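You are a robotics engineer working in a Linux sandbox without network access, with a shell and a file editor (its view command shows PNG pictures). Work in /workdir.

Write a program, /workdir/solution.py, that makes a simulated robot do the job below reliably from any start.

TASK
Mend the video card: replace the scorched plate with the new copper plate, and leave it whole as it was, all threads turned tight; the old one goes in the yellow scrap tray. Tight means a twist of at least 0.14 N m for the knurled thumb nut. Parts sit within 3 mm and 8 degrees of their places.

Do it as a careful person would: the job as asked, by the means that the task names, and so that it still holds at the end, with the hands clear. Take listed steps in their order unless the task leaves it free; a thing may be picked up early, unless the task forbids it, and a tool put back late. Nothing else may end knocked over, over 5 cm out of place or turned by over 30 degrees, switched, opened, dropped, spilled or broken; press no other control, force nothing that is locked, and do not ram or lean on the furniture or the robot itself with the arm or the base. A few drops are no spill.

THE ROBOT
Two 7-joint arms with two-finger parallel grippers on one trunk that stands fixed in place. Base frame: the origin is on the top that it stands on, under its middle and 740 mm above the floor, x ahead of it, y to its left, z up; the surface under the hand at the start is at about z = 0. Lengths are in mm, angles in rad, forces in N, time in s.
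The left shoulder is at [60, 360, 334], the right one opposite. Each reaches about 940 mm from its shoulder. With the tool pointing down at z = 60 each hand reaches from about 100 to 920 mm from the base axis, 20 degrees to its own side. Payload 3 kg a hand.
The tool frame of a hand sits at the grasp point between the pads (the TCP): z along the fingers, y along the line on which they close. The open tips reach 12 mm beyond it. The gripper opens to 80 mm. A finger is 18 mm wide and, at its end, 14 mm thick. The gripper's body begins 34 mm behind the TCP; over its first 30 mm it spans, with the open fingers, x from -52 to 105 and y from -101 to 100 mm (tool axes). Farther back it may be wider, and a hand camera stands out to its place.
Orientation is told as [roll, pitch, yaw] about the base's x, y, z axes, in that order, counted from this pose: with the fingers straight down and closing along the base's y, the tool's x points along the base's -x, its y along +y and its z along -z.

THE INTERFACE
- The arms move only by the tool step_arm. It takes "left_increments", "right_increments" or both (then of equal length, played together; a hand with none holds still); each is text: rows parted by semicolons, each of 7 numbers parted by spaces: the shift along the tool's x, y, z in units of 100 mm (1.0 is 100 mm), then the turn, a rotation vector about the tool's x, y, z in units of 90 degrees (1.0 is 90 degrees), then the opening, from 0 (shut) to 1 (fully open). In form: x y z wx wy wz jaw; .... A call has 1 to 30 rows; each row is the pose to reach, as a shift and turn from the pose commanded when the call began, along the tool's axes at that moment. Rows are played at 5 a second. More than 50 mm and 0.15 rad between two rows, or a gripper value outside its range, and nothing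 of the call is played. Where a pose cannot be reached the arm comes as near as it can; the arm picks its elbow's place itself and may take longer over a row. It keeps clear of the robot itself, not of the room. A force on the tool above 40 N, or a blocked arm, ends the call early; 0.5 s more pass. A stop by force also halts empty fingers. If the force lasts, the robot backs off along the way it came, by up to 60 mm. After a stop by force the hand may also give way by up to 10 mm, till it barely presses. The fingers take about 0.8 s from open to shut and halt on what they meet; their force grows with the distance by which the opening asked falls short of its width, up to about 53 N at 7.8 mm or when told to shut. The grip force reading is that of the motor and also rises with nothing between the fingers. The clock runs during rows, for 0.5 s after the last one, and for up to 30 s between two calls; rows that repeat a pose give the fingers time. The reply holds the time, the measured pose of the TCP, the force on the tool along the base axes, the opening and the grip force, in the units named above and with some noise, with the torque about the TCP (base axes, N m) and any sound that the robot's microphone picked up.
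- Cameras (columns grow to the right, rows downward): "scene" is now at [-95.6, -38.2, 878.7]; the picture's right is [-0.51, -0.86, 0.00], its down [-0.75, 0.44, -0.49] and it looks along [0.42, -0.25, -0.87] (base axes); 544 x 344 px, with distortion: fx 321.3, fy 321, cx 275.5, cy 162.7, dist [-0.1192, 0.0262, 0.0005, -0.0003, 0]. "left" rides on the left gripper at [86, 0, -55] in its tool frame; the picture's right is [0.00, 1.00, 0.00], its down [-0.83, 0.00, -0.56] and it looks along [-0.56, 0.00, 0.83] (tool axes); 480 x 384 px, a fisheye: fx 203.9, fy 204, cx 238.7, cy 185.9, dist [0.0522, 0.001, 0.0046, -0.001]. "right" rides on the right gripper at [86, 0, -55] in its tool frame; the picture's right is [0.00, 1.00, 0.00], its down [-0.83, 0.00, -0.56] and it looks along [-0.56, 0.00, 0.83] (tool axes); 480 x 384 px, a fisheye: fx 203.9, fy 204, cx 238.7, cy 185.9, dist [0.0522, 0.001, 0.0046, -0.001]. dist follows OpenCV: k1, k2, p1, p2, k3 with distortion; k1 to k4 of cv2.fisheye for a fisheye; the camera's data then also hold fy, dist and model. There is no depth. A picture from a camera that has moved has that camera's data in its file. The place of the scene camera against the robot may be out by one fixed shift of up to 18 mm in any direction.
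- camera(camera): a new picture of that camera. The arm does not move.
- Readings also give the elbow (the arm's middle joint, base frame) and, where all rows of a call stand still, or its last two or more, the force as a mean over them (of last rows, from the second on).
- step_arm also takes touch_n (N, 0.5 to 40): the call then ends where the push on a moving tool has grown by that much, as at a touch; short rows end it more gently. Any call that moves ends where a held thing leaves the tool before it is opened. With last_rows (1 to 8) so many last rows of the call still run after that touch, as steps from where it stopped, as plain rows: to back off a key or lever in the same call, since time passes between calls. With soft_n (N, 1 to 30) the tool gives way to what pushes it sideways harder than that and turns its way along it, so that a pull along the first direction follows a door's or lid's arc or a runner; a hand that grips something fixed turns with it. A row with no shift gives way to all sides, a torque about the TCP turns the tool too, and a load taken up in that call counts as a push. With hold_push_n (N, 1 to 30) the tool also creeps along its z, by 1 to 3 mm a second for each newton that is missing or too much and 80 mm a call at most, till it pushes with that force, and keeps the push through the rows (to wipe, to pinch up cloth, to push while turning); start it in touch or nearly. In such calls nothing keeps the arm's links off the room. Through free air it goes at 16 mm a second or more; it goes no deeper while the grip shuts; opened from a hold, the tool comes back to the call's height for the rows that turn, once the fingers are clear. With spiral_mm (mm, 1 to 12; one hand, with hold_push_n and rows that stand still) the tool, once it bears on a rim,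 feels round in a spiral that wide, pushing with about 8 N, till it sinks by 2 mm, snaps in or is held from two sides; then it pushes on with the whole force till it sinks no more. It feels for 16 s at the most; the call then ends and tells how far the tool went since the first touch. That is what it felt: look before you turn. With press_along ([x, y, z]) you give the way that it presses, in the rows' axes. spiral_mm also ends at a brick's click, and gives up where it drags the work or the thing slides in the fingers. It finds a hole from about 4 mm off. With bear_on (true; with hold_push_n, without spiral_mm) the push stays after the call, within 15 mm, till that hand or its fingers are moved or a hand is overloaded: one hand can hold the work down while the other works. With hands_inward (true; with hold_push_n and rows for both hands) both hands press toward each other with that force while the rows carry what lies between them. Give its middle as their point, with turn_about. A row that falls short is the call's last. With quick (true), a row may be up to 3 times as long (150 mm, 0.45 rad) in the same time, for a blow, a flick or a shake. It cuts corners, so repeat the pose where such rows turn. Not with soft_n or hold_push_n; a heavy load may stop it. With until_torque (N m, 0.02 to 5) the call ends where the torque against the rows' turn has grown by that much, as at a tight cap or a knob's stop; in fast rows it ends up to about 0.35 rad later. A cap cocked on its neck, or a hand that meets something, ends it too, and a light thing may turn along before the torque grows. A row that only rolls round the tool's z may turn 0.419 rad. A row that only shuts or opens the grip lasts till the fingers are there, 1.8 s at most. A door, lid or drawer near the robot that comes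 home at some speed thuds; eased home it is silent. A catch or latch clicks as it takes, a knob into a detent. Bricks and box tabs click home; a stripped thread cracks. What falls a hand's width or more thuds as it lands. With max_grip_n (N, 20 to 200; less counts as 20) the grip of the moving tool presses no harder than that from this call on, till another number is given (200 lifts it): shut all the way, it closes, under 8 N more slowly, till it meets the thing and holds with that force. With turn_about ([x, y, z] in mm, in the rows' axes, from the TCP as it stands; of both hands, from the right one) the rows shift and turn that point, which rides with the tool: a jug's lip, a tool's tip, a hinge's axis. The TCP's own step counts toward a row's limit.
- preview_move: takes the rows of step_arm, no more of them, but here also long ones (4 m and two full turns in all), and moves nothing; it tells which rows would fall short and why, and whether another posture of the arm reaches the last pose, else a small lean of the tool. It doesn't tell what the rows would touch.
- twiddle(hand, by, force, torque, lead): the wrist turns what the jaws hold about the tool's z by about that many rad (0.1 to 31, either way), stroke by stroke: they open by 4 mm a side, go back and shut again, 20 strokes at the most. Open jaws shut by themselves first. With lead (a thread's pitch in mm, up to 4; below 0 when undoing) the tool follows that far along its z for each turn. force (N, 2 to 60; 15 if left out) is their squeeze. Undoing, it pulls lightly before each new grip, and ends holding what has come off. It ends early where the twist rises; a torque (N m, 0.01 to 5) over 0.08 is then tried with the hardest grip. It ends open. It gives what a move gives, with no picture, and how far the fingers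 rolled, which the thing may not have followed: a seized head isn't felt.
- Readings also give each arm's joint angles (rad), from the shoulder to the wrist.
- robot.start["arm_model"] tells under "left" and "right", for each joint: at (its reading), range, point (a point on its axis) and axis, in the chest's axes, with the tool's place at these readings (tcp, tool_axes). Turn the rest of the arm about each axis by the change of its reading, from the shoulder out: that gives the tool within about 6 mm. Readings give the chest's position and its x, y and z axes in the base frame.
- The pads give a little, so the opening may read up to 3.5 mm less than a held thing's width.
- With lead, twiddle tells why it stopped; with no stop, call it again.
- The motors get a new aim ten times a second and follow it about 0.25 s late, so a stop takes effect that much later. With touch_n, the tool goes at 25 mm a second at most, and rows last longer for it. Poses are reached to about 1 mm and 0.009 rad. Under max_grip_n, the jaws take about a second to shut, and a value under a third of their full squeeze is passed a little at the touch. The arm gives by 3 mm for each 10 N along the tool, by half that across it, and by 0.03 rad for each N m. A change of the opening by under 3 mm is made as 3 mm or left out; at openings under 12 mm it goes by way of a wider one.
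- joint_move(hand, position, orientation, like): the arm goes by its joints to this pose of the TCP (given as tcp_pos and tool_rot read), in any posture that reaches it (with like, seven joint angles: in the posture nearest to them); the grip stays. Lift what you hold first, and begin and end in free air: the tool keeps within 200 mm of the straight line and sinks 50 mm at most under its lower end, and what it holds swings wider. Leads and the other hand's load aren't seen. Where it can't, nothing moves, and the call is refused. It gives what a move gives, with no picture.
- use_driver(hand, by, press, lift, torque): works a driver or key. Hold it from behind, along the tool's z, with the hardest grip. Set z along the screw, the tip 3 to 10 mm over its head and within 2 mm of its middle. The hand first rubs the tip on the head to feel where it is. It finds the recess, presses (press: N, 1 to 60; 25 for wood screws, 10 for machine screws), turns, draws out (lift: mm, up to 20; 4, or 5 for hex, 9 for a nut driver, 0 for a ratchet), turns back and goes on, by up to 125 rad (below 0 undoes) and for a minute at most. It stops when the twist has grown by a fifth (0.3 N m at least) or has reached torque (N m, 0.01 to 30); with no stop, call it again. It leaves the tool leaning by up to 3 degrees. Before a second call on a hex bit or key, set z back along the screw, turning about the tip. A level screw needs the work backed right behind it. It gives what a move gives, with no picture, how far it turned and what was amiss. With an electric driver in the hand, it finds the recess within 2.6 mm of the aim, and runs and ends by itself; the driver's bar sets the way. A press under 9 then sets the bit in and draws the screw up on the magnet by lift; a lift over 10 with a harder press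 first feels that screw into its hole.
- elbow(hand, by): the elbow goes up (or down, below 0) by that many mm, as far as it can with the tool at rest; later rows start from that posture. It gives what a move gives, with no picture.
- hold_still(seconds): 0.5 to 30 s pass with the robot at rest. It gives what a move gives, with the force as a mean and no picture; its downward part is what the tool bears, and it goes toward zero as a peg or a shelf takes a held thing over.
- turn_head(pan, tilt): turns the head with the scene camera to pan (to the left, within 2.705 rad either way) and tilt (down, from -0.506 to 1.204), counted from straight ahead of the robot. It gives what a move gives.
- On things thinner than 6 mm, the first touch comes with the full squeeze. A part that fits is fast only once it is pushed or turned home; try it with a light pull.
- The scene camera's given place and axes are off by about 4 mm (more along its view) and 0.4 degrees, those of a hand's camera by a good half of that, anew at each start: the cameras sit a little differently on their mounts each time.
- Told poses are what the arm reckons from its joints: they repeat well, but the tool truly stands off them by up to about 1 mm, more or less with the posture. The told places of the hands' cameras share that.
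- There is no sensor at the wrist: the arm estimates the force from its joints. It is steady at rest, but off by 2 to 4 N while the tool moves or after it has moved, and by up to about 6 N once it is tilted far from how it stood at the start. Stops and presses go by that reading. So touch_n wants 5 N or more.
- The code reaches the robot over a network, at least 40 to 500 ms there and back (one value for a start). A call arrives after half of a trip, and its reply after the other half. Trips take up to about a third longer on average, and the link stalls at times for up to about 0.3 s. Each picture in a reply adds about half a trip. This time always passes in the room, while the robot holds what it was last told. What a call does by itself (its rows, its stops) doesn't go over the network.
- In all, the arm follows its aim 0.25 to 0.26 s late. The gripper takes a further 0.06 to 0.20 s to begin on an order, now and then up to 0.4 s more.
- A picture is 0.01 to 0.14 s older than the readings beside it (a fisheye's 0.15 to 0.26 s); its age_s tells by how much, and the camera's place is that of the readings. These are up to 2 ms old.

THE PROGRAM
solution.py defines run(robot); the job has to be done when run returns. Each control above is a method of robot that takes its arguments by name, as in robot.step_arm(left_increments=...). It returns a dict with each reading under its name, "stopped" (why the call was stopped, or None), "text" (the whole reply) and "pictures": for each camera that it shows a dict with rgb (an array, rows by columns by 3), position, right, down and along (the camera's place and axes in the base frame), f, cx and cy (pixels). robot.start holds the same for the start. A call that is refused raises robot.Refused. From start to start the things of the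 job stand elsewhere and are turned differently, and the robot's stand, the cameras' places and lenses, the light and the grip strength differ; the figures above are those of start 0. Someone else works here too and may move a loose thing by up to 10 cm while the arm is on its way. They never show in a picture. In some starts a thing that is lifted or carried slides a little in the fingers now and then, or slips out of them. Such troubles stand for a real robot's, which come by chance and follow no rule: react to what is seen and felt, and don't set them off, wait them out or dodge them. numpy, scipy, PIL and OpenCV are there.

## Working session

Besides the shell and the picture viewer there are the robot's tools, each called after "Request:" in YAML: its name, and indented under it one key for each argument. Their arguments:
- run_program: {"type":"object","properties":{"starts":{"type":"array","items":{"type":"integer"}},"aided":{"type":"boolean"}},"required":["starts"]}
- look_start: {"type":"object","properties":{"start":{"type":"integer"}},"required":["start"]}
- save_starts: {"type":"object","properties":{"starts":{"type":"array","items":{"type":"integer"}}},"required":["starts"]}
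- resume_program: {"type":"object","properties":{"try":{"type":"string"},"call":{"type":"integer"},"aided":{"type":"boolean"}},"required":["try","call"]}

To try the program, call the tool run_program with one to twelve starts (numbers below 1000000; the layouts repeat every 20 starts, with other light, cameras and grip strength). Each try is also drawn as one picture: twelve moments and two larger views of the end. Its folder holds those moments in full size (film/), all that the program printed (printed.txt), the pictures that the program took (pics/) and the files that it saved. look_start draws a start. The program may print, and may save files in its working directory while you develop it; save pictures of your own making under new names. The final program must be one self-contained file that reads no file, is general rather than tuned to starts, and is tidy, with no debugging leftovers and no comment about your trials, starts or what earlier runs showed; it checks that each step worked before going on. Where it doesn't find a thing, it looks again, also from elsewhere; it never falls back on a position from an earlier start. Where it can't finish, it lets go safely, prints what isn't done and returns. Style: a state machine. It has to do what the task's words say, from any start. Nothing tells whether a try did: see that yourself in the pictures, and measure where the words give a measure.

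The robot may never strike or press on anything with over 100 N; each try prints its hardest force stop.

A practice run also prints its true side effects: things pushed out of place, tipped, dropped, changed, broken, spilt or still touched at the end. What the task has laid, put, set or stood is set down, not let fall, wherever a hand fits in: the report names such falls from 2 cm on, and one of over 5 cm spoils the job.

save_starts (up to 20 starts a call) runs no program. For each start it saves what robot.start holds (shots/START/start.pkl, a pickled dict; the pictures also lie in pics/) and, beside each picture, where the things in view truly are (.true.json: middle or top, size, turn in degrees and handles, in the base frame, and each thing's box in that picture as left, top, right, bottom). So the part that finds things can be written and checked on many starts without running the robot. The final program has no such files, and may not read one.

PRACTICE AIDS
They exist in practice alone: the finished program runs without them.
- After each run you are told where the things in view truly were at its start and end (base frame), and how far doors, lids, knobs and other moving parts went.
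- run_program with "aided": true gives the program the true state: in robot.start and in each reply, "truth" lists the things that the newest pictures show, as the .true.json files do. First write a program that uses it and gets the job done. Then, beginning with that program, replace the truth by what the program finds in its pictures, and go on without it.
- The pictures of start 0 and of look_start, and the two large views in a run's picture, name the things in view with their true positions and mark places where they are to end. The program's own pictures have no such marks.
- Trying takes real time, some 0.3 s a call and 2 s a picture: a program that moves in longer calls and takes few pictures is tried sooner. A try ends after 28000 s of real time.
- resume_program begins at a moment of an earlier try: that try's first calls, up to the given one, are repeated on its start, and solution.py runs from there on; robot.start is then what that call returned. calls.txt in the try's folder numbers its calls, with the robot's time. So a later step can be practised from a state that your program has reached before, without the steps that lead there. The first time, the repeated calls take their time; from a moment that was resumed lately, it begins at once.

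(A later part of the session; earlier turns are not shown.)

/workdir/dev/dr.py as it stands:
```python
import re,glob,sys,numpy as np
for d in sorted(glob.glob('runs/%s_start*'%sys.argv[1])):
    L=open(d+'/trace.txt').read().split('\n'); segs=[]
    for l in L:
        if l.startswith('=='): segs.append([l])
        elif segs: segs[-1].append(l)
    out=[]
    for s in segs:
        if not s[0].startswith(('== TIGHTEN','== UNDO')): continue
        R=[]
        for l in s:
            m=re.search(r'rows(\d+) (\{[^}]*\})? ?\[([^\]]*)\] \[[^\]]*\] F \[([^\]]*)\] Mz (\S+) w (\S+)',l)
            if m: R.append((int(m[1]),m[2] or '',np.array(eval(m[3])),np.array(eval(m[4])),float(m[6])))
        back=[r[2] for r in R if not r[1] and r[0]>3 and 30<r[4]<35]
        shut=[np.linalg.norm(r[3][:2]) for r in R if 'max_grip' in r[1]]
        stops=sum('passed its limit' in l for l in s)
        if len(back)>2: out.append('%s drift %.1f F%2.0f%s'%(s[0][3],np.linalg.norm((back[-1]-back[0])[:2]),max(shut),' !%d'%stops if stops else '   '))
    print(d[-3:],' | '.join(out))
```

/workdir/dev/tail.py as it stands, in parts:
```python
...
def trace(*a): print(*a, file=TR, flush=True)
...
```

Request:
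run_program:
  starts: [122,113,135,130,124,125,136,106,107,111,57,54]
  aided: true

```text
start 122: the program ran to its end; ended at 1570 s after 675 calls; force stops 0; side effects: none; picture: runs/040_start122/film.png
truly, at the start (base frame, mm): copper plate middle [218.0, -487.0, 16.0], turned -87.0 degrees; wide heat sink middle [245.0, -280.0, 30.0], turned -90.0 degrees; card fan middle [245.0, -247.0, 42.0], turned -90.0 degrees; card fan middle [245.0, -313.0, 42.0], turned -90.0 degrees; fan shroud middle [245.0, -280.0, 37.0], turned -90.0 degrees; knurled thumb nut middle [245.0, -194.0, 64.0], turned -90.0 degrees; knurled thumb nut middle [245.0, -366.0, 64.0], turned -90.0 degrees; yellow scrap tray top [366.0, -568.0, 4.0], turned 90.0 degrees; video card leaflet middle [576.0, -216.0, 133.0], turned -107.0 degrees; yellow scrap tray middle [366.0, -568.0, 12.0], turned -90.0 degrees; plate holder middle [219.0, -526.0, 7.0], turned -87.0 degrees
truly, at the end (base frame, mm): copper plate middle [245.0, -280.0, 17.0], turned -90.0 degrees; wide heat sink middle [245.0, -279.0, 30.0], turned -90.0 degrees; card fan middle [245.0, -247.0, 42.0], turned -90.0 degrees; card fan middle [245.0, -313.0, 42.0], turned -90.0 degrees; fan shroud middle [244.0, -280.0, 37.0], turned -90.0 degrees; knurled thumb nut middle [245.0, -194.0, 64.0], turned -107.0 degrees; knurled thumb nut middle [245.0, -366.0, 64.0], turned 92.0 degrees; scorched plate middle [367.0, -568.0, 7.0], turned -90.0 degrees; yellow scrap tray top [366.0, -568.0, 4.0], turned 90.0 degrees
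Trouble at "put the heat sink and the shroud back": the heat sink does not go into its place.
Trouble at "put the thumb nuts back": the second nut is not where it was.
Trouble at "put the thumb nuts back": the arm found no way.
The second nut is tight with 0.38 N m.
The first nut is tight with 0.44 N m.
The card is mended.
end t1570 calls 675

start 113: the program ran to its end; ended at 1375 s after 706 calls; force stops 0; side effects: none; picture: runs/040_start113/film.png
truly, at the start (base frame, mm): copper plate middle [145.0, -585.0, 16.0], turned -118.0 degrees; wide heat sink middle [245.0, -380.0, 30.0], turned -90.0 degrees; card fan middle [245.0, -347.0, 42.0], turned -90.0 degrees; card fan middle [245.0, -413.0, 42.0], turned -90.0 degrees; fan shroud middle [245.0, -380.0, 37.0], turned -90.0 degrees; knurled thumb nut middle [245.0, -294.0, 64.0], turned -90.0 degrees; knurled thumb nut middle [245.0, -466.0, 64.0], turned -90.0 degrees; yellow scrap tray top [366.0, -668.0, 4.0], turned 90.0 degrees; video card leaflet middle [442.0, -350.0, 133.0], turned -76.0 degrees; plate holder middle [127.0, -620.0, 7.0], turned -118.0 degrees; white keycap middle [339.0, 92.0, 6.0], turned -83.0 degrees
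truly, at the end (base frame, mm): copper plate middle [246.0, -631.0, 3.0], turned -60.0 degrees; wide heat sink middle [185.0, -122.0, 10.0], turned -30.0 degrees; card fan middle [157.0, -106.0, 22.0], turned -30.0 degrees; card fan middle [214.0, -139.0, 22.0], turned -30.0 degrees; fan shroud middle [246.0, -768.0, 15.0], turned 151.0 degrees; knurled thumb nut middle [355.0, -542.0, 12.0], turned 15.0 degrees; knurled thumb nut middle [366.0, -467.0, 12.0], turned -80.0 degrees; scorched plate middle [369.0, -667.0, 7.0], turned -90.0 degrees; yellow scrap tray top [367.0, -673.0, 4.0], turned 90.0 degrees
Trouble at "find the card, the tray and the copper plate": the shroud does not show clearly.
Trouble at "put the scorched plate in the tray": the fingers missed the scorched plate.
Trouble at "put the scorched plate in the tray": the scorched plate slipped out of the fingers.
Trouble at "fit the copper plate": the copper plate slid in the fingers.
Trouble at "fit the copper plate": the copper plate does not go into its place.
Trouble at "fit the copper plate": the copper plate does not go into its place.
Trouble at "fit the copper plate": the copper plate does not go into its place.
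Trouble at "fit the copper plate": the copper plate does not go into its place.
Trouble at "fit the copper plate": the copper plate does not go into its place.
Trouble at "fit the copper plate": the copper plate does not go into its place.
Trouble at "fit the copper plate": the copper plate does not go into its place.
Trouble at "fit the copper plate": the copper plate does not go into its place.
Not done: fit the copper plate; put the heat sink and the shroud back; put the thumb nuts back; turn the thumb nuts tight; check the card.
end t1375 calls 706

start 135: the program ran to its end; ended at 2696 s after 1178 calls; force stops 0; side effects: none; picture: runs/040_start135/film.png
truly, at the start (base frame, mm): copper plate middle [219.0, -79.0, 16.0], turned 60.0 degrees; wide heat sink middle [25.0, -124.0, 30.0], turned 45.0 degrees; card fan middle [1.0, -147.0, 42.0], turned 45.0 degrees; card fan middle [48.0, -100.0, 42.0], turned 45.0 degrees; fan shroud middle [25.0, -124.0, 37.0], turned 45.0 degrees; knurled thumb nut middle [-36.0, -185.0, 64.0], turned 45.0 degrees; knurled thumb nut middle [86.0, -63.0, 64.0], turned 45.0 degrees; yellow scrap tray top [143.0, 165.0, 4.0], turned -135.0 degrees; plate holder middle [239.0, -45.0, 7.0], turned 60.0 degrees
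truly, at the end (base frame, mm): wide heat sink middle [25.0, -124.0, 30.0], turned 45.0 degrees; card fan middle [1.0, -148.0, 42.0], turned 45.0 degrees; card fan middle [48.0, -101.0, 42.0], turned 45.0 degrees; fan shroud middle [25.0, -124.0, 37.0], turned 45.0 degrees; knurled thumb nut middle [-36.0, -185.0, 64.0], turned -36.0 degrees; knurled thumb nut middle [86.0, -63.0, 64.0], turned -118.0 degrees; scorched plate middle [144.0, 165.0, 7.0], turned 45.0 degrees; yellow scrap tray top [143.0, 166.0, 4.0], turned -135.0 degrees
Trouble at "undo the thumb nuts": the arm found no way.
Trouble at "undo the thumb nuts": the arm found no way.
Trouble at "put the thumb nuts back": the second nut is not where it was.
Trouble at "put things right after a trouble": the arm found no way.
Trouble at "put things right after a trouble": the arm found no way.
The second nut is tight with 0.55 N m.
The first nut is tight with 0.28 N m.
The card is mended.
end t2696 calls 1178

start 130: the program ran to its end; ended at 1199 s after 526 calls; force stops 0; side effects: none; picture: runs/040_start130/film.png
truly, at the start (base frame, mm): copper plate middle [218.0, -531.0, 16.0], turned -88.0 degrees; wide heat sink middle [245.0, -280.0, 30.0], turned -90.0 degrees; card fan middle [245.0, -247.0, 42.0], turned -90.0 degrees; card fan middle [245.0, -313.0, 42.0], turned -90.0 degrees; fan shroud middle [245.0, -280.0, 37.0], turned -90.0 degrees; knurled thumb nut middle [245.0, -194.0, 64.0], turned -90.0 degrees; knurled thumb nut middle [245.0, -366.0, 64.0], turned -90.0 degrees; yellow scrap tray top [366.0, -568.0, 4.0], turned 90.0 degrees; video card leaflet middle [564.0, -231.0, 133.0], turned -87.0 degrees; yellow scrap tray middle [366.0, -568.0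, 12.0], turned -90.0 degrees; plate holder middle [220.0, -570.0, 7.0], turned -88.0 degrees
truly, at the end (base frame, mm): copper plate middle [245.0, -280.0, 17.0], turned -90.0 degrees; wide heat sink middle [244.0, -280.0, 30.0], turned -90.0 degrees; card fan middle [245.0, -247.0, 42.0], turned -90.0 degrees; card fan middle [244.0, -313.0, 42.0], turned -90.0 degrees; fan shroud middle [244.0, -280.0, 37.0], turned -90.0 degrees; knurled thumb nut middle [245.0, -194.0, 64.0], turned -142.0 degrees; knurled thumb nut middle [245.0, -366.0, 64.0], turned 107.0 degrees; scorched plate middle [365.0, -569.0, 7.0], turned -90.0 degrees; yellow scrap tray top [366.0, -568.0, 4.0], turned 90.0 degrees
The second nut is tight with 0.37 N m.
The first nut is tight with 0.40 N m.
The card is mended.
end t1199 calls 526

start 124: the program ran to its end; ended at 971 s after 479 calls; force stops 0; side effects: none; picture: runs/040_start124/film.png
truly, at the start (base frame, mm): copper plate middle [104.0, 174.0, 16.0], turned -163.0 degrees; wide heat sink middle [258.0, 194.0, 30.0], turned -135.0 degrees; card fan middle [281.0, 218.0, 42.0], turned -135.0 degrees; card fan middle [235.0, 171.0, 42.0], turned -135.0 degrees; fan shroud middle [258.0, 194.0, 37.0], turned -135.0 degrees; knurled thumb nut middle [319.0, 255.0, 64.0], turned -135.0 degrees; knurled thumb nut middle [197.0, 134.0, 64.0], turned -135.0 degrees; yellow scrap tray top [140.0, -95.0, 4.0], turned 45.0 degrees; video card leaflet middle [454.0, 43.0, 133.0], turned -154.0 degrees; green keycap middle [584.0, 533.0, 6.0], turned -49.0 degrees; red keycap middle [618.0, 498.0, 6.0], turned -139.0 degrees; purple keycap middle [621.0, 574.0, 6.0], turned -135.0 degrees; orange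 keycap middle [657.0, 534.0, 6.0], turned -49.0 degrees; white keycap middle [659.0, 462.0, 6.0], turned -128.0 degrees; black keycap middle [659.0, 606.0, 6.0], turned -140.0 degrees; yellow keycap middle [694.0, 494.0, 6.0], turned -129.0 degrees
truly, at the end (base frame, mm): wide heat sink middle [258.0, 194.0, 30.0], turned -136.0 degrees; card fan middle [281.0, 217.0, 42.0], turned -135.0 degrees; card fan middle [234.0, 171.0, 42.0], turned -135.0 degrees; fan shroud middle [258.0, 194.0, 37.0], turned -135.0 degrees; knurled thumb nut middle [319.0, 255.0, 64.0], turned -160.0 degrees; knurled thumb nut middle [197.0, 134.0, 64.0], turned 126.0 degrees; scorched plate middle [139.0, -92.0, 7.0], turned 0.0 degrees; yellow scrap tray top [140.0, -95.0, 4.0], turned 45.0 degrees
The second nut is tight with 0.66 N m.
The first nut is tight with 0.44 N m.
The card is mended.
end t970 calls 479

start 125: the program ran to its end; ended at 873 s after 415 calls; force stops 1, the hardest at 119 N; side effects: none; picture: runs/040_start125/film.png
truly, at the start (base frame, mm): copper plate middle [92.0, -108.0, 16.0], turned -87.0 degrees; wide heat sink middle [195.0, 70.0, 30.0], turned -90.0 degrees; card fan middle [195.0, 103.0, 42.0], turned -90.0 degrees; card fan middle [195.0, 37.0, 42.0], turned -90.0 degrees; fan shroud middle [195.0, 70.0, 37.0], turned -90.0 degrees; knurled thumb nut middle [195.0, 156.0, 64.0], turned -90.0 degrees; knurled thumb nut middle [195.0, -16.0, 64.0], turned -90.0 degrees; yellow scrap tray top [316.0, -218.0, 4.0], turned 90.0 degrees; video card leaflet middle [548.0, 100.0, 133.0], turned -81.0 degrees
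truly, at the end (base frame, mm): wide heat sink middle [194.0, 71.0, 30.0], turned -90.0 degrees; card fan middle [194.0, 103.0, 42.0], turned -90.0 degrees; card fan middle [194.0, 38.0, 42.0], turned -90.0 degrees; fan shroud middle [194.0, 71.0, 37.0], turned -90.0 degrees; knurled thumb nut middle [195.0, 156.0, 64.0], turned 171.0 degrees; knurled thumb nut middle [195.0, -16.0, 64.0], turned -152.0 degrees; scorched plate middle [314.0, -218.0, 7.0], turned -90.0 degrees; yellow scrap tray top [316.0, -218.0, 4.0], turned 90.0 degrees; shortcut keypad middle [195.0, 770.0, 15.0], turned -90.0 degrees
The second nut is tight with 0.39 N m.
The first nut is tight with 0.44 N m.
The card is mended.
end t873 calls 415

start 136: the program ran to its end; ended at 1522 s after 702 calls; force stops 4, the hardest at 40 N; side effects: none; picture: runs/040_start136/film.png
truly, at the start (base frame, mm): copper plate middle [278.0, 55.0, 16.0], turned 20.0 degrees; wide heat sink middle [95.0, -124.0, 30.0], turned 45.0 degrees; card fan middle [72.0, -147.0, 42.0], turned 45.0 degrees; card fan middle [119.0, -100.0, 42.0], turned 45.0 degrees; fan shroud middle [95.0, -124.0, 37.0], turned 45.0 degrees; knurled thumb nut middle [35.0, -185.0, 64.0], turned 45.0 degrees; knurled thumb nut middle [156.0, -63.0, 64.0], turned 45.0 degrees; yellow scrap tray top [214.0, 166.0, 4.0], turned -135.0 degrees; plate holder middle [314.0, 68.0, 7.0], turned 20.0 degrees
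truly, at the end (base frame, mm): wide heat sink middle [96.0, -124.0, 30.0], turned 45.0 degrees; card fan middle [73.0, -147.0, 42.0], turned 45.0 degrees; card fan middle [120.0, -101.0, 42.0], turned 45.0 degrees; fan shroud middle [95.0, -124.0, 37.0], turned 45.0 degrees; knurled thumb nut middle [35.0, -185.0, 64.0], turned -72.0 degrees; knurled thumb nut middle [156.0, -63.0, 64.0], turned -138.0 degrees; scorched plate middle [214.0, 165.0, 7.0], turned 45.0 degrees; yellow scrap tray top [214.0, 166.0, 4.0], turned -135.0 degrees
Trouble at "undo the thumb nuts": the arm found no way.
The second nut is tight with 0.36 N m.
The first nut is tight with 0.34 N m.
The card is mended.
end t1522 calls 702

start 106: the program ran to its end; ended at 2297 s after 1010 calls; force stops 0; side effects: gpu nut1 is still touched; picture: runs/040_start106/film.png
truly, at the start (base frame, mm): copper plate middle [77.0, 213.0, 16.0], turned -127.0 degrees; wide heat sink middle [258.0, 194.0, 30.0], turned -135.0 degrees; card fan middle [281.0, 218.0, 42.0], turned -135.0 degrees; card fan middle [235.0, 171.0, 42.0], turned -135.0 degrees; fan shroud middle [258.0, 194.0, 37.0], turned -135.0 degrees; knurled thumb nut middle [319.0, 255.0, 64.0], turned -135.0 degrees; knurled thumb nut middle [197.0, 134.0, 64.0], turned -135.0 degrees; yellow scrap tray top [140.0, -95.0, 4.0], turned 45.0 degrees; video card leaflet middle [465.0, 48.0, 133.0], turned -136.0 degrees; green keycap middle [584.0, 533.0, 6.0], turned -49.0 degrees; red keycap middle [618.0, 498.0, 6.0], turned -139.0 degrees; purple keycap middle [621.0, 574.0, 6.0], turned -135.0 degrees; white keycap middle [659.0, 462.0, 6.0], turned -128.0 degrees; orange keycap middle [657.0, 534.0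, 6.0], turned -49.0 degrees; black keycap middle [659.0, 606.0, 6.0], turned -140.0 degrees; yellow keycap middle [694.0, 494.0, 6.0], turned -129.0 degrees
truly, at the end (base frame, mm): wide heat sink middle [257.0, 194.0, 30.0], turned -135.0 degrees; card fan middle [281.0, 217.0, 42.0], turned -135.0 degrees; card fan middle [234.0, 171.0, 42.0], turned -135.0 degrees; fan shroud middle [258.0, 195.0, 38.0], turned -135.0 degrees; knurled thumb nut middle [319.0, 255.0, 64.0], turned 156.0 degrees; knurled thumb nut middle [215.0, -753.0, 438.0], turned -4.0 degrees; scorched plate middle [138.0, -91.0, 7.0], turned 135.0 degrees; yellow scrap tray top [140.0, -95.0, 4.0], turned 45.0 degrees
Trouble at "take the thumb nuts off": the first nut slipped out of the fingers.
Trouble at "put the heat sink and the shroud back": the heat sink does not go into its place.
The second nut is tight with 0.29 N m.
Trouble at "put the thumb nuts back": the first nut is not where it was.
Trouble at "put the thumb nuts back": the arm found no way.
Trouble at "put the thumb nuts back": the arm found no way.
Trouble at "put the thumb nuts back": the arm found no way.
Trouble at "put things right after a trouble": the first nut slipped out of the fingers.
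Trouble at "put things right after a trouble": the arm found no way.
Trouble at "put the thumb nuts back": the arm found no way.
Trouble at "put things right after a trouble": the first nut is not to be seen.
Trouble at "put the thumb nuts back": the arm found no way.
Not done: put the thumb nuts back; turn the thumb nuts tight; check the card.
end t2297 calls 1010

start 107: the program ran to its end; ended at 882 s after 444 calls; force stops 1, the hardest at 40 N; side effects: none; picture: runs/040_start107/film.png
truly, at the start (base frame, mm): copper plate middle [172.0, -136.0, 16.0], turned -95.0 degrees; wide heat sink middle [195.0, 70.0, 30.0], turned -90.0 degrees; card fan middle [195.0, 103.0, 42.0], turned -90.0 degrees; card fan middle [195.0, 37.0, 42.0], turned -90.0 degrees; fan shroud middle [195.0, 70.0, 37.0], turned -90.0 degrees; knurled thumb nut middle [195.0, 156.0, 64.0], turned -90.0 degrees; knurled thumb nut middle [195.0, -16.0, 64.0], turned -90.0 degrees; yellow scrap tray top [316.0, -218.0, 4.0], turned 90.0 degrees; video card leaflet middle [541.0, 123.0, 133.0], turned -77.0 degrees; yellow scrap tray middle [316.0, -218.0, 12.0], turned -90.0 degrees
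truly, at the end (base frame, mm): wide heat sink middle [195.0, 71.0, 30.0], turned -90.0 degrees; card fan middle [195.0, 103.0, 42.0], turned -90.0 degrees; card fan middle [194.0, 38.0, 42.0], turned -90.0 degrees; fan shroud middle [195.0, 69.0, 37.0], turned -90.0 degrees; knurled thumb nut middle [195.0, 156.0, 64.0], turned -120.0 degrees; knurled thumb nut middle [195.0, -16.0, 64.0], turned 178.0 degrees; scorched plate middle [316.0, -218.0, 7.0], turned -90.0 degrees; yellow scrap tray top [316.0, -218.0, 4.0], turned 90.0 degrees; shortcut keypad middle [195.0, 770.0, 15.0], turned -90.0 degrees
Trouble at "take the shroud and the heat sink off": the shroud slipped out of the fingers.
The second nut is tight with 0.26 N m.
The first nut is tight with 0.39 N m.
The card is mended.
end t882 calls 444

start 111: the program ran to its end; ended at 1443 s after 585 calls; force stops 0; side effects: none; picture: runs/040_start111/film.png
truly, at the start (base frame, mm): copper plate middle [142.0, -541.0, 16.0], turned -72.0 degrees; wide heat sink middle [245.0, -380.0, 30.0], turned -90.0 degrees; card fan middle [245.0, -347.0, 42.0], turned -90.0 degrees; card fan middle [245.0, -413.0, 42.0], turned -90.0 degrees; fan shroud middle [245.0, -380.0, 37.0], turned -90.0 degrees; knurled thumb nut middle [245.0, -294.0, 64.0], turned -90.0 degrees; knurled thumb nut middle [245.0, -466.0, 64.0], turned -90.0 degrees; yellow scrap tray top [366.0, -668.0, 4.0], turned 90.0 degrees; plate holder middle [154.0, -578.0, 7.0], turned -72.0 degrees; video card leaflet middle [530.0, -334.0, 133.0], turned -79.0 degrees; white keycap middle [339.0, 92.0, 6.0], turned -83.0 degrees; yellow scrap tray middle [366.0, -668.0, 12.0], turned -90.0 degrees; yellow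 keycap middle [341.0, 141.0, 6.0], turned -84.0 degrees; red keycap middle [285.0, 89.0, 6.0], turned -94.0 degrees
truly, at the end (base frame, mm): wide heat sink middle [244.0, -380.0, 30.0], turned -90.0 degrees; card fan middle [244.0, -347.0, 42.0], turned -90.0 degrees; card fan middle [244.0, -413.0, 42.0], turned -90.0 degrees; fan shroud middle [244.0, -380.0, 37.0], turned -90.0 degrees; knurled thumb nut middle [245.0, -294.0, 64.0], turned -126.0 degrees; knurled thumb nut middle [245.0, -466.0, 64.0], turned 129.0 degrees; scorched plate middle [363.0, -668.0, 7.0], turned -45.0 degrees; yellow scrap tray top [366.0, -668.0, 4.0], turned 90.0 degrees
The second nut is tight with 0.41 N m.
The first nut is tight with 0.37 N m.
The card is mended.
end t1443 calls 585

start 57: the program ran to its end; ended at 1341 s after 610 calls; force stops 0; side effects: none; picture: runs/040_start57/film.png
truly, at the start (base frame, mm): copper plate middle [117.0, -570.0, 16.0], turned -70.0 degrees; wide heat sink middle [245.0, -380.0, 30.0], turned -90.0 degrees; card fan middle [245.0, -347.0, 42.0], turned -90.0 degrees; card fan middle [245.0, -413.0, 42.0], turned -90.0 degrees; fan shroud middle [245.0, -380.0, 37.0], turned -90.0 degrees; knurled thumb nut middle [245.0, -294.0, 64.0], turned -90.0 degrees; knurled thumb nut middle [245.0, -466.0, 64.0], turned -90.0 degrees; yellow scrap tray top [366.0, -668.0, 4.0], turned 90.0 degrees; plate holder middle [130.0, -607.0, 7.0], turned -70.0 degrees; video card leaflet middle [476.0, -349.0, 133.0], turned -101.0 degrees; yellow scrap tray middle [366.0, -668.0, 12.0], turned -90.0 degrees; white keycap middle [339.0, 92.0, 6.0], turned -83.0 degrees
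truly, at the end (base frame, mm): wide heat sink middle [244.0, -380.0, 30.0], turned -90.0 degrees; card fan middle [244.0, -347.0, 42.0], turned -90.0 degrees; card fan middle [244.0, -413.0, 42.0], turned -90.0 degrees; fan shroud middle [245.0, -380.0, 37.0], turned -90.0 degrees; knurled thumb nut middle [245.0, -294.0, 64.0], turned -45.0 degrees; knurled thumb nut middle [245.0, -466.0, 64.0], turned 109.0 degrees; scorched plate middle [368.0, -669.0, 7.0], turned 45.0 degrees; yellow scrap tray top [366.0, -668.0, 4.0], turned 90.0 degrees
Trouble at "put the scorched plate in the tray": the tray is not where it was.
The second nut is tight with 0.33 N m.
The first nut is tight with 0.26 N m.
The card is mended.
end t1341 calls 610

start 54: the program ran to its end; ended at 1436 s after 590 calls; force stops 0; side effects: none; picture: runs/040_start54/film.png
truly, at the start (base frame, mm): copper plate middle [145.0, -593.0, 16.0], turned -66.0 degrees; wide heat sink middle [245.0, -380.0, 30.0], turned -90.0 degrees; card fan middle [245.0, -347.0, 42.0], turned -90.0 degrees; card fan middle [245.0, -413.0, 42.0], turned -90.0 degrees; fan shroud middle [245.0, -380.0, 37.0], turned -90.0 degrees; knurled thumb nut middle [245.0, -294.0, 64.0], turned -90.0 degrees; knurled thumb nut middle [245.0, -466.0, 64.0], turned -90.0 degrees; yellow scrap tray top [366.0, -668.0, 4.0], turned 90.0 degrees; plate holder middle [161.0, -629.0, 7.0], turned -66.0 degrees; video card leaflet middle [528.0, -292.0, 133.0], turned -73.0 degrees; white keycap middle [339.0, 92.0, 6.0], turned -83.0 degrees; yellow scrap tray middle [366.0, -668.0, 12.0], turned -90.0 degrees; yellow keycap middle [341.0, 141.0, 6.0], turned -84.0 degrees; red keycap middle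 [285.0, 89.0, 6.0], turned -94.0 degrees
truly, at the end (base frame, mm): wide heat sink middle [245.0, -380.0, 30.0], turned -90.0 degrees; card fan middle [245.0, -347.0, 42.0], turned -90.0 degrees; card fan middle [245.0, -413.0, 42.0], turned -90.0 degrees; fan shroud middle [244.0, -380.0, 37.0], turned -90.0 degrees; knurled thumb nut middle [245.0, -294.0, 64.0], turned -87.0 degrees; knurled thumb nut middle [245.0, -466.0, 64.0], turned -158.0 degrees; scorched plate middle [365.0, -667.0, 7.0], turned -90.0 degrees; yellow scrap tray top [366.0, -668.0, 4.0], turned 90.0 degrees
Trouble at "put the thumb nuts back": the second nut slid in the fingers.
The second nut is tight with 0.23 N m.
The first nut is tight with 0.30 N m.
The card is mended.
end t1436 calls 590
```

```bash
cd /workdir && cat > dev/f.sh <<'EOF'
#!/bin/bash
# f.sh RUN from,to
sed -n $2p /workdir/runs/$1/trace.txt | sed -E 's/\[ *-?[0-9.]+ +-?[0-9.]+ +-?[0-9.]+ +-?[0-9.]+ +-?[0-9.]+ +-?[0-9.]+ +-?[0-9.]+ *\]//; s/stops so far: [0-9]+, the hardest at [0-9]+ N//; s/\(the readings.*//; s/max_grip_n/g/; s/the force on the tool changed by as much.*/TOUCH/; s/ +/ /g' | cut -c1-${3:-250}
EOF
chmod +x dev/f.sh; python3 dev/dr.py 040; n=$(grep -n "passed its limit" runs/040_start125/trace.txt | cut -d: -f1); dev/f.sh 040_start125 $((n-14)),$((n+5)) 330; grep -h "passed its limit at [0-9]* N" runs/0[23-4]*/trace.txt | grep -oE "(\{[^}]*\}).*limit at [0-9]+ N" | sed -E "s/\} .*limit at/}/" | awk '{n=$(NF-1); if (n>55) print}' | sort | uniq -c
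```

```text
106 U drift 0.5 F 7    | U drift 0.4 F 4    | T drift 0.4 F 7   
107 U drift 0.5 F 3    | U drift 0.5 F 6    | T drift 0.3 F 9    | T drift 0.9 F 5   
111 U drift 0.8 F11    | U drift 1.0 F 7    | T drift 1.4 F12    | T drift 0.5 F10   
113 U drift 1.5 F 9    | U drift 3.4 F11   
122 U drift 1.1 F 9    | U drift 0.9 F11    | T drift 0.9 F14    | T drift 1.6 F14   
124 U drift 0.6 F 7    | U drift 1.4 F 7    | T drift 0.9 F 9    | T drift 0.4 F12   
125 U drift 0.5 F 4    | U drift 1.2 F12    | T drift 0.6 F10    | T drift 0.6 F 7   
130 U drift 1.8 F 5    | U drift 0.6 F12    | T drift 0.7 F12    | T drift 1.6 F 7   
135 U drift 1.1 F 9    | U drift 1.2 F 8    | T drift 0.2 F10    | T drift 0.8 F12   
136 U drift 1.6 F 7 !2 | U drift 1.5 F 4    | T drift 1.1 F 8    | T drift 1.5 F 8 !2
t54 U drift 0.4 F14    | U drift 0.4 F10    | T drift 1.7 F12    | T drift 0.9 F 7   
t57 U drift 0.9 F14    | U drift 0.5 F 6    | T drift 1.5 F16    | T drift 1.3 F15   
 #333 t700 l rows11 {'touch_n': 7} [315.6, -94.6, 16.0] [0.0, 0.002, -1.047] F [0.1, 0.4, 1.2] Mz 0.04 w 37.6 
 #334 t702 l rows3 {'g': 20} [315.6, -94.6, 16.0] [0.002, 0.002, -1.047] F [0.1, 0.4, 1.2] Mz 0.05 w 19.4 
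 #335 t704 l rows3 {'g': 200} [315.6, -94.6, 16.0] [0.002, 0.002, -1.047] F [0.0, 0.3, 1.2] Mz 0.05 w 19.4 
 #336 t706 l rows9 {'touch_n': 14, 'g': 200} [315.9, -94.6, 53.8] [0.002, 0.002, -1.047] F [-0.3, -0.1, 0.9] Mz -0.2 w 19.4 
 #337 picture 43 nut [195.0, 156.0, 63.0] y171.0 t0; nut [315.0, -95.0, 50.0] y17.0 t0
 fit NUT 1 [316.5 -95.73 61.61 -0.02 0.14 150.01] q0.80 moved [-1.03 0.63 -0.19 0.19 -0.02 0. ]
 slide 1.26 [ -0.06 0. -8. -173.84 46.58 -0.17]
 plans 3 0.0s slack 35.4
 #339 t710 l rows13 [196.6, -14.7, 92.6] [0.0, 0.002, -1.045] F [0.7, -0.8, -0.1] Mz -0.08 w 19.4 
 #340 picture 44 nut [195.0, 156.0, 63.0] y171.0 t0; nut [196.0, -15.0, 89.0] y16.0 t0
 fit NUT 1 [196.44 -14.75 101.14 0.59 0.15 150.13] q0.90 moved [ 0.18 0.09 0.54 0.22 -0.39 0. ]
 slide 0.63 [ -0.06 0. -8. -173.84 46.58 -0.17]
 #341 t712 l rows3 {'touch_n': 7} [195.8, -14.7, 85.3] [0.002, 0.002, -1.047] F [0.0, 0.1, 0.1] Mz -0.08 w 19.4 
 #342 t714 l rows8 {'touch_n': 5.0} [195.6, -15.1, 80.9] [0.0, 0.002, -1.047] F [0.2, -0.3, 1.0] Mz -0.06 w 19.4 stopped in row 5 (left hand): TOUCH
 #343 t716 l rows3 {'hold_push_n': 5.0, 'spiral_mm': 3} [195.3, -15.5, 75.0] [0.0, 0.002, -1.047] F [0.4, 0.3, 0.0] Mz 0.08 w 17.9 | stopped in row 3 (left hand): the force on the tool passed its limit at 119 N 
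 insert True over 2.00 [0.14 0.82 2. 0. 0. 0.01]
 #344 t717 l rows3 [195.3, -15.5, 75.0] [0.0, 0.002, -1.047] F [0.4, 0.3, -0.5] Mz 0.08 w 38.0 
 #345 t719 l rows6 [195.2, -15.7, 114.7] [0.0, 0.002, -1.047] F [1.0, 0.0, -1.0] Mz -0.09 w 38.0 
 #346 picture 45 nut [195.0, 156.0, 63.0] y171.0 t0; nut [195.0, -16.0, 68.0] y7.0 t0
 fit NUT 1 [195.03 -14.46 81. -0. -0. 150. ] q1.00 moved [ 0.96 0.02 -0. -0. -0. 0. ]
      1 {'hold_push_n': 5.0, 'spiral_mm': 3} 119 N
      1 {'hold_push_n': 5.0, 'spiral_mm': 3} 60 N
      1 {'hold_push_n': 5.0, 'spiral_mm': 3} 92 N
      1 {'max_grip_n': 200} 56 N
      1 {'max_grip_n': 200} 57 N
      1 {'max_grip_n': 200} 61 N
      2 {'max_grip_n': 200} 62 N
      1 {'max_grip_n': 200} 69 N
      1 {'max_grip_n': 40} 57 N
      1 {'touch_n': 5.0} 63 N
```

```bash
cd /workdir && python3 dev/tr.py 040_start113 | cut -c1-400; python3 dev/tr.py 040_start106 | cut -c1-500
```

```text
1 SURVEY None r t0 !the shroud does not show clearly.
63 RECOVER None r t70
64 SURVEY None r t70
127 UNDO_NUT first r t167 N[244.6 -463.8 76.0]q0.91 p19(246,-466,89 y-81 t0) N[244.8 -464.5 100.8]q0.95 slide0.39
194 PARK_NUT first r t311 p20(366,-467,12 y-80 t0) N[364.7 -465.5 24.0]q1.00
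205 UNDO_NUT second r t332 N[245.2 -293.9 76.0]q0.97 p22(248,-293,89 y-15 t1)(366,-467,12 y-80 t0) N[247.4 -292.9 99.8]q0.83 slide1.47
286 PARK_NUT second r t569 p23(355,-542,12 y15 t0)(366,-467,12 y-80 t0) N[354.0 -540.6 24.0]q1.00
295 PARK_COOLER shroud r t584 S[243.8 -378.7 52.0]q0.88 S[244.2 -378.7 104.6]q0.99 slide1.18 S[243.8 -764.2 29.0]q0.75
319 PARK_COOLER heat sink r t620 S[243.8 -379.0 48.0]q0.67 S[243.8 -379.3 104.2]q0.87 slide1.30 S[185.4 -122.4 28.0]q0.72
352 SCRAP_OLD_PLATE scorched plate r t673 O[247.7 -378.9 20.0]q0.97 !the fingers missed the scorched plate.
383 RECOVER scorched plate r t715
460 SCRAP_OLD_PLATE scorched plate r t768 O[247.3 -378.4 20.0]q0.77 O[247.2 -376.4 44.9]q1.00 slide0.53 !the scorched plate slipped out of the fingers.
491 RECOVER scorched plate r t806
553 SCRAP_OLD_PLATE scorched plate r t852 O[324.4 -470.4 6.0]q0.79 O[323.8 -469.3 43.5]q0.73 slide0.19 T[366.4 -666.0 24.0]q0.60 O[368.0 -666.4 10.0]q1.00
585 FIT_NEW_PLATE copper plate r t890 N[147.1 -585.5 19.0]q0.82 N[147.2 -583.6 46.3]q0.98 slide2.50 !the copper plate slid in the fingers.
603 RECOVER copper plate r t911 N[245.7 -615.8 6.0]q0.98
612 FIT_NEW_PLATE copper plate r t922 N[246.1 -616.7 6.0]q0.71 N[245.9 -615.0 45.9]q0.85 slide1.62 N[244.8 -376.5 65.8]q0.80 slide1.91 N[243.2 -380.1 45.4]q0.75 slide1.76 !the copper plate does not go into its place.
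642 RECOVER copper plate r t970 N[249.7 -629.7 6.0]q0.92
651 FIT_NEW_PLATE copper plate r t984 N[250.5 -629.4 6.0]q0.80 N[249.4 -627.6 46.6]q0.78 slide2.49 N[244.2 -376.4 66.4]q0.80 slide2.38 N[244.8 -381.0 46.6]q0.76 slide2.59 !the copper plate does not go into its place.
684 RECOVER copper plate r t1030 N[244.7 -630.9 6.0]q0.86
693 FIT_NEW_PLATE copper plate r t1044 N[245.9 -630.8 6.0]q0.71 N[245.8 -629.6 46.2]q0.93 slide2.11 N[244.3 -375.9 66.9]q0.81 slide2.26 N[239.8 -377.6 45.9]q0.81 slide1.75 !the copper plate does not go into its place.
721 RECOVER copper plate r t1081 N[259.4 -586.3 6.0]q0.86
730 FIT_NEW_PLATE copper plate r t1095 N[260.1 -585.9 6.0]q0.80 N[260.5 -583.8 45.5]q0.96 slide1.30 N[245.6 -376.2 65.5]q0.86 slide1.27 N[248.2 -380.6 46.0]q0.96 slide2.48 !the copper plate does not go into its place.
757 RECOVER copper plate r t1129 N[261.9 -586.4 6.0]q0.91
766 FIT_NEW_PLATE copper plate r t1143 N[261.9 -586.0 6.0]q0.71 N[261.6 -584.4 46.4]q1.00 slide1.58 N[245.4 -375.9 65.8]q0.92 slide1.73 N[240.8 -380.4 45.1]q0.89 slide2.14 !the copper plate does not go into its place.
803 RECOVER copper plate r t1199 N[245.8 -630.5 6.0]q1.00
812 FIT_NEW_PLATE copper plate r t1214 N[246.2 -630.2 6.0]q0.77 N[246.2 -628.1 45.6]q0.83 slide1.77 N[244.5 -376.1 66.5]q0.89 slide1.80 N[241.7 -382.1 44.5]q0.83 slide1.64 !the copper plate does not go into its place.
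839 RECOVER copper plate r t1257 N[258.5 -571.4 6.0]q0.95
848 FIT_NEW_PLATE copper plate r t1271 N[259.8 -570.7 6.0]q0.72 N[258.5 -569.4 45.3]q0.76 slide1.30 N[243.8 -376.2 56.8]q0.91 slide1.86 N[245.5 -382.0 45.9]q0.76 slide1.94 !the copper plate does not go into its place.
875 RECOVER copper plate r t1305 N[260.2 -569.6 6.0]q0.86
884 FIT_NEW_PLATE copper plate r t1319 N[260.7 -570.4 6.0]q0.83 N[261.2 -569.3 45.9]q0.93 slide1.68 N[245.0 -376.2 66.0]q0.89 slide1.46 N[246.8 -380.1 45.2]q0.87 slide2.04 !the copper plate does not go into its place. N[246.6 -630.2 6.0]q0.83 !Not done: fit the copper plate; put the heat sink and the shroud back; put the thumb nuts back; turn the thumb nuts tight; check the card.

1 SURVEY None r t0
51 UNDO_NUT first l t58 N[197.7 134.1 76.0]q0.97 p10(197,134,89 y-35 t0) N[196.9 134.5 101.3]q0.90 slide1.25
85 PARK_NUT first l t148 !the first nut slipped out of the fingers.
91 RECOVER first l t156 p11(123,197,10 y9 t69) N[122.0 195.6 19.0]q0.66 N[123.0 193.8 24.0]q0.66 N[114.0 210.0 24.0]q0.44 N[123.1 193.8 24.0]q0.69 N[85.3 167.5 24.0]q0.34 N[122.1 195.8 19.0]q0.66 N[112.9 212.7 19.0]q0.38 N[121.9 195.4 19.0]q0.59 N[94.3 186.1 19.0]q0.38 N[125.2 188.4 36.0]q0.56 N[117.2 203.3 36.0]q0.41 N[57.8 189.6 36.0]q0.28 N[125.2 188.4 36.0]q0.59 N[126.0 179.8 76.0]q0.41 N[80.8 169.8 76.0]q0.28 N[100.8 153.2 76.0]q0.19 N[93.5 222.0 76.0]q0.59 N[123.4 193.2 25.3]q0.69 N[123.5 
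997 UNDO_NUT second l t273 N[319.3 255.9 76.0]q1.00 p21(319,255,88 y-50 t0)(123,197,10 y9 t69) N[319.9 254.8 100.5]q0.90 slide1.40
1035 PARK_NUT second l t381 p22(354,353,12 y-126 t0)(123,197,10 y9 t69) N[354.5 353.9 24.0]q1.00
1044 PARK_COOLER shroud l t396 S[258.3 194.4 52.0]q0.88 S[257.9 194.3 106.2]q1.00 slide0.48 S[396.9 481.2 29.0]q1.00
1071 PARK_COOLER heat sink l t434 S[259.0 194.8 48.0]q0.81 S[259.4 194.7 106.0]q0.93 slide0.93 S[281.2 512.7 28.0]q0.93
1096 SCRAP_OLD_PLATE scorched plate l t473 O[258.0 194.2 20.0]q0.77 O[258.1 194.9 45.1]q1.00 slide0.99 T[140.3 -93.6 24.0]q0.88 O[138.7 -90.5 10.0]q1.00
1127 FIT_NEW_PLATE copper plate l t514 N[77.7 213.0 19.0]q0.98 N[77.9 213.0 44.8]q0.85 slide0.24 N[258.3 195.1 50.6]q0.93 slide1.48 insert True 0.43 N[258.4 194.3 20.0]q0.95
1160 SEAT_COOLER heat sink l t555 S[281.3 512.6 28.0]q0.95 S[281.7 512.6 67.4]q0.92 slide1.35 S[258.8 195.0 103.0]q0.91 slide2.39 S[259.2 194.9 102.7]q0.85 slide2.38 !the heat sink does not go into its place.
1196 RECOVER heat sink l t610 S[280.7 513.3 28.0]q0.93
1205 SEAT_COOLER heat sink l t626 S[280.8 514.0 28.0]q0.91 S[280.0 513.2 67.5]q0.88 slide1.45 S[257.4 194.7 105.6]q0.92 slide1.23 insert True 0.10 S[258.3 194.3 48.0]q0.88
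1238 SEAT_COOLER shroud l t666 S[397.1 481.6 29.0]q1.00 S[397.4 481.6 67.5]q0.87 slide0.73 S[258.4 194.9 105.8]q0.95 slide0.94 insert True 0.20 S[258.6 195.1 52.0]q0.97
1278 SET_NUT second l t715 N[354.3 354.2 24.0]q1.00 p51(354,353,50 y-126 t0)(123,197,10 y9 t69) N[354.5 354.1 62.5]q0.80 slide0.60 p52(319,255,89 y-126 t0)(123,197,10 y9 t69) N[319.9 255.8 101.0]q0.80 slide0.46 insert True -0.40 p53(319,255,68 y-127 t0)(123,197,10 y9 t69) N[319.2 255.8 81.0]q1.00
1308 TIGHTEN_NUT second l t746 N[319.2 256.0 81.0]q0.81 !The second nut is tight with 0.29 N m.
1359 SET_NUT first l t868 p55(123,197,10 y9 t69) N[123.9 193.6 24.0]q0.44 !the first nut is not where it was.
1369 RECOVER first l t880
1747 SET_NUT first l t909 noplan noplan !the arm found no way.
1751 RECOVER first l t909 noplan noplan
2131 SET_NUT first r t1050 noplan noplan !the arm found no way.
2135 RECOVER first r t1050 noplan L[122.6 196.7 19.6]q0.83 p73(122,197,52 y21 t69) L[122.7 197.0 61.7]q0.42 slideinf noplan
2490 SET_NUT first l t1167 noplan noplan !the arm found no way.
2494 RECOVER first l t1167 noplan !the first nut slipped out of the fingers.
2497 RECOVER first l t1167 p74(215,-753,438 y-3 t72) p75(216,-752,438 y-3 t72) p76(215,-753,438 y-3 t72) p77(215,-753,438 y-4 t72) noplan !the arm found no way.
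2896 RECOVER first l t1226 noplan noplan
3746 SET_NUT first l t1392 noplan noplan !the arm found no way.
3750 RECOVER first l t1392 N[-177.5 646.7 32.2]q0.03 N[-224.9 640.6 76.0]q0.00 N[-232.9 658.6 76.0]q0.00 N[-229.1 609.8 76.0]q0.06 N[-240.9 676.6 76.0]q0.00 N[-177.8 647.2 31.3]q0.03 N[-224.9 640.6 76.0]q0.00 N[-232.9 658.6 76.0]q0.00 N[-233.3 611.8 72.0]q0.06 N[-240.9 676.6 76.0]q0.00 L[-177.9 647.6 32.2]q0.00 L[-225.9 639.6 76.0]q0.00 L[-225.9 639.6 76.0]q0.00 L[-225.9 639.6 76.0]q0.00 L[-225.9 639.6 76.0]q0.00 L[-225.9 639.6 76.0]q0.00 L[-225.9 639.6 76.0]q0.00 L[-225.9 639.6 76.0]q0.00 L[-22
5950 RECOVER first l t1799 p130(215,-752,438 y-4 t72) p131(215,-753,438 y-4 t72) N[47.9 471.9 31.8]q0.50 N[60.8 467.1 32.0]q0.56 N[31.9 461.6 32.0]q0.44 N[60.8 467.2 32.0]q0.56 N[86.4 440.4 32.0]q0.28 N[60.3 461.3 24.0]q0.53 N[47.0 459.3 24.0]q0.47 N[48.5 459.4 24.0]q0.56 N[86.8 434.1 24.0]q0.28 N[61.4 469.8 36.0]q0.53 N[32.6 464.5 36.0]q0.44 N[101.1 428.9 36.0]q0.19 N[86.3 443.3 36.0]q0.28 N[62.0 497.1 76.0]q0.59 N[94.0 461.0 76.0]q0.16 N[101.5 434.9 76.0]q0.10 N[73.5 418.1 76.0]q0.25 N[50.8 48
8437 SET_NUT first l t2252 noplan noplan !the arm found no way. !Not done: put the thumb nuts back; turn the thumb nuts tight; check the card.
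```

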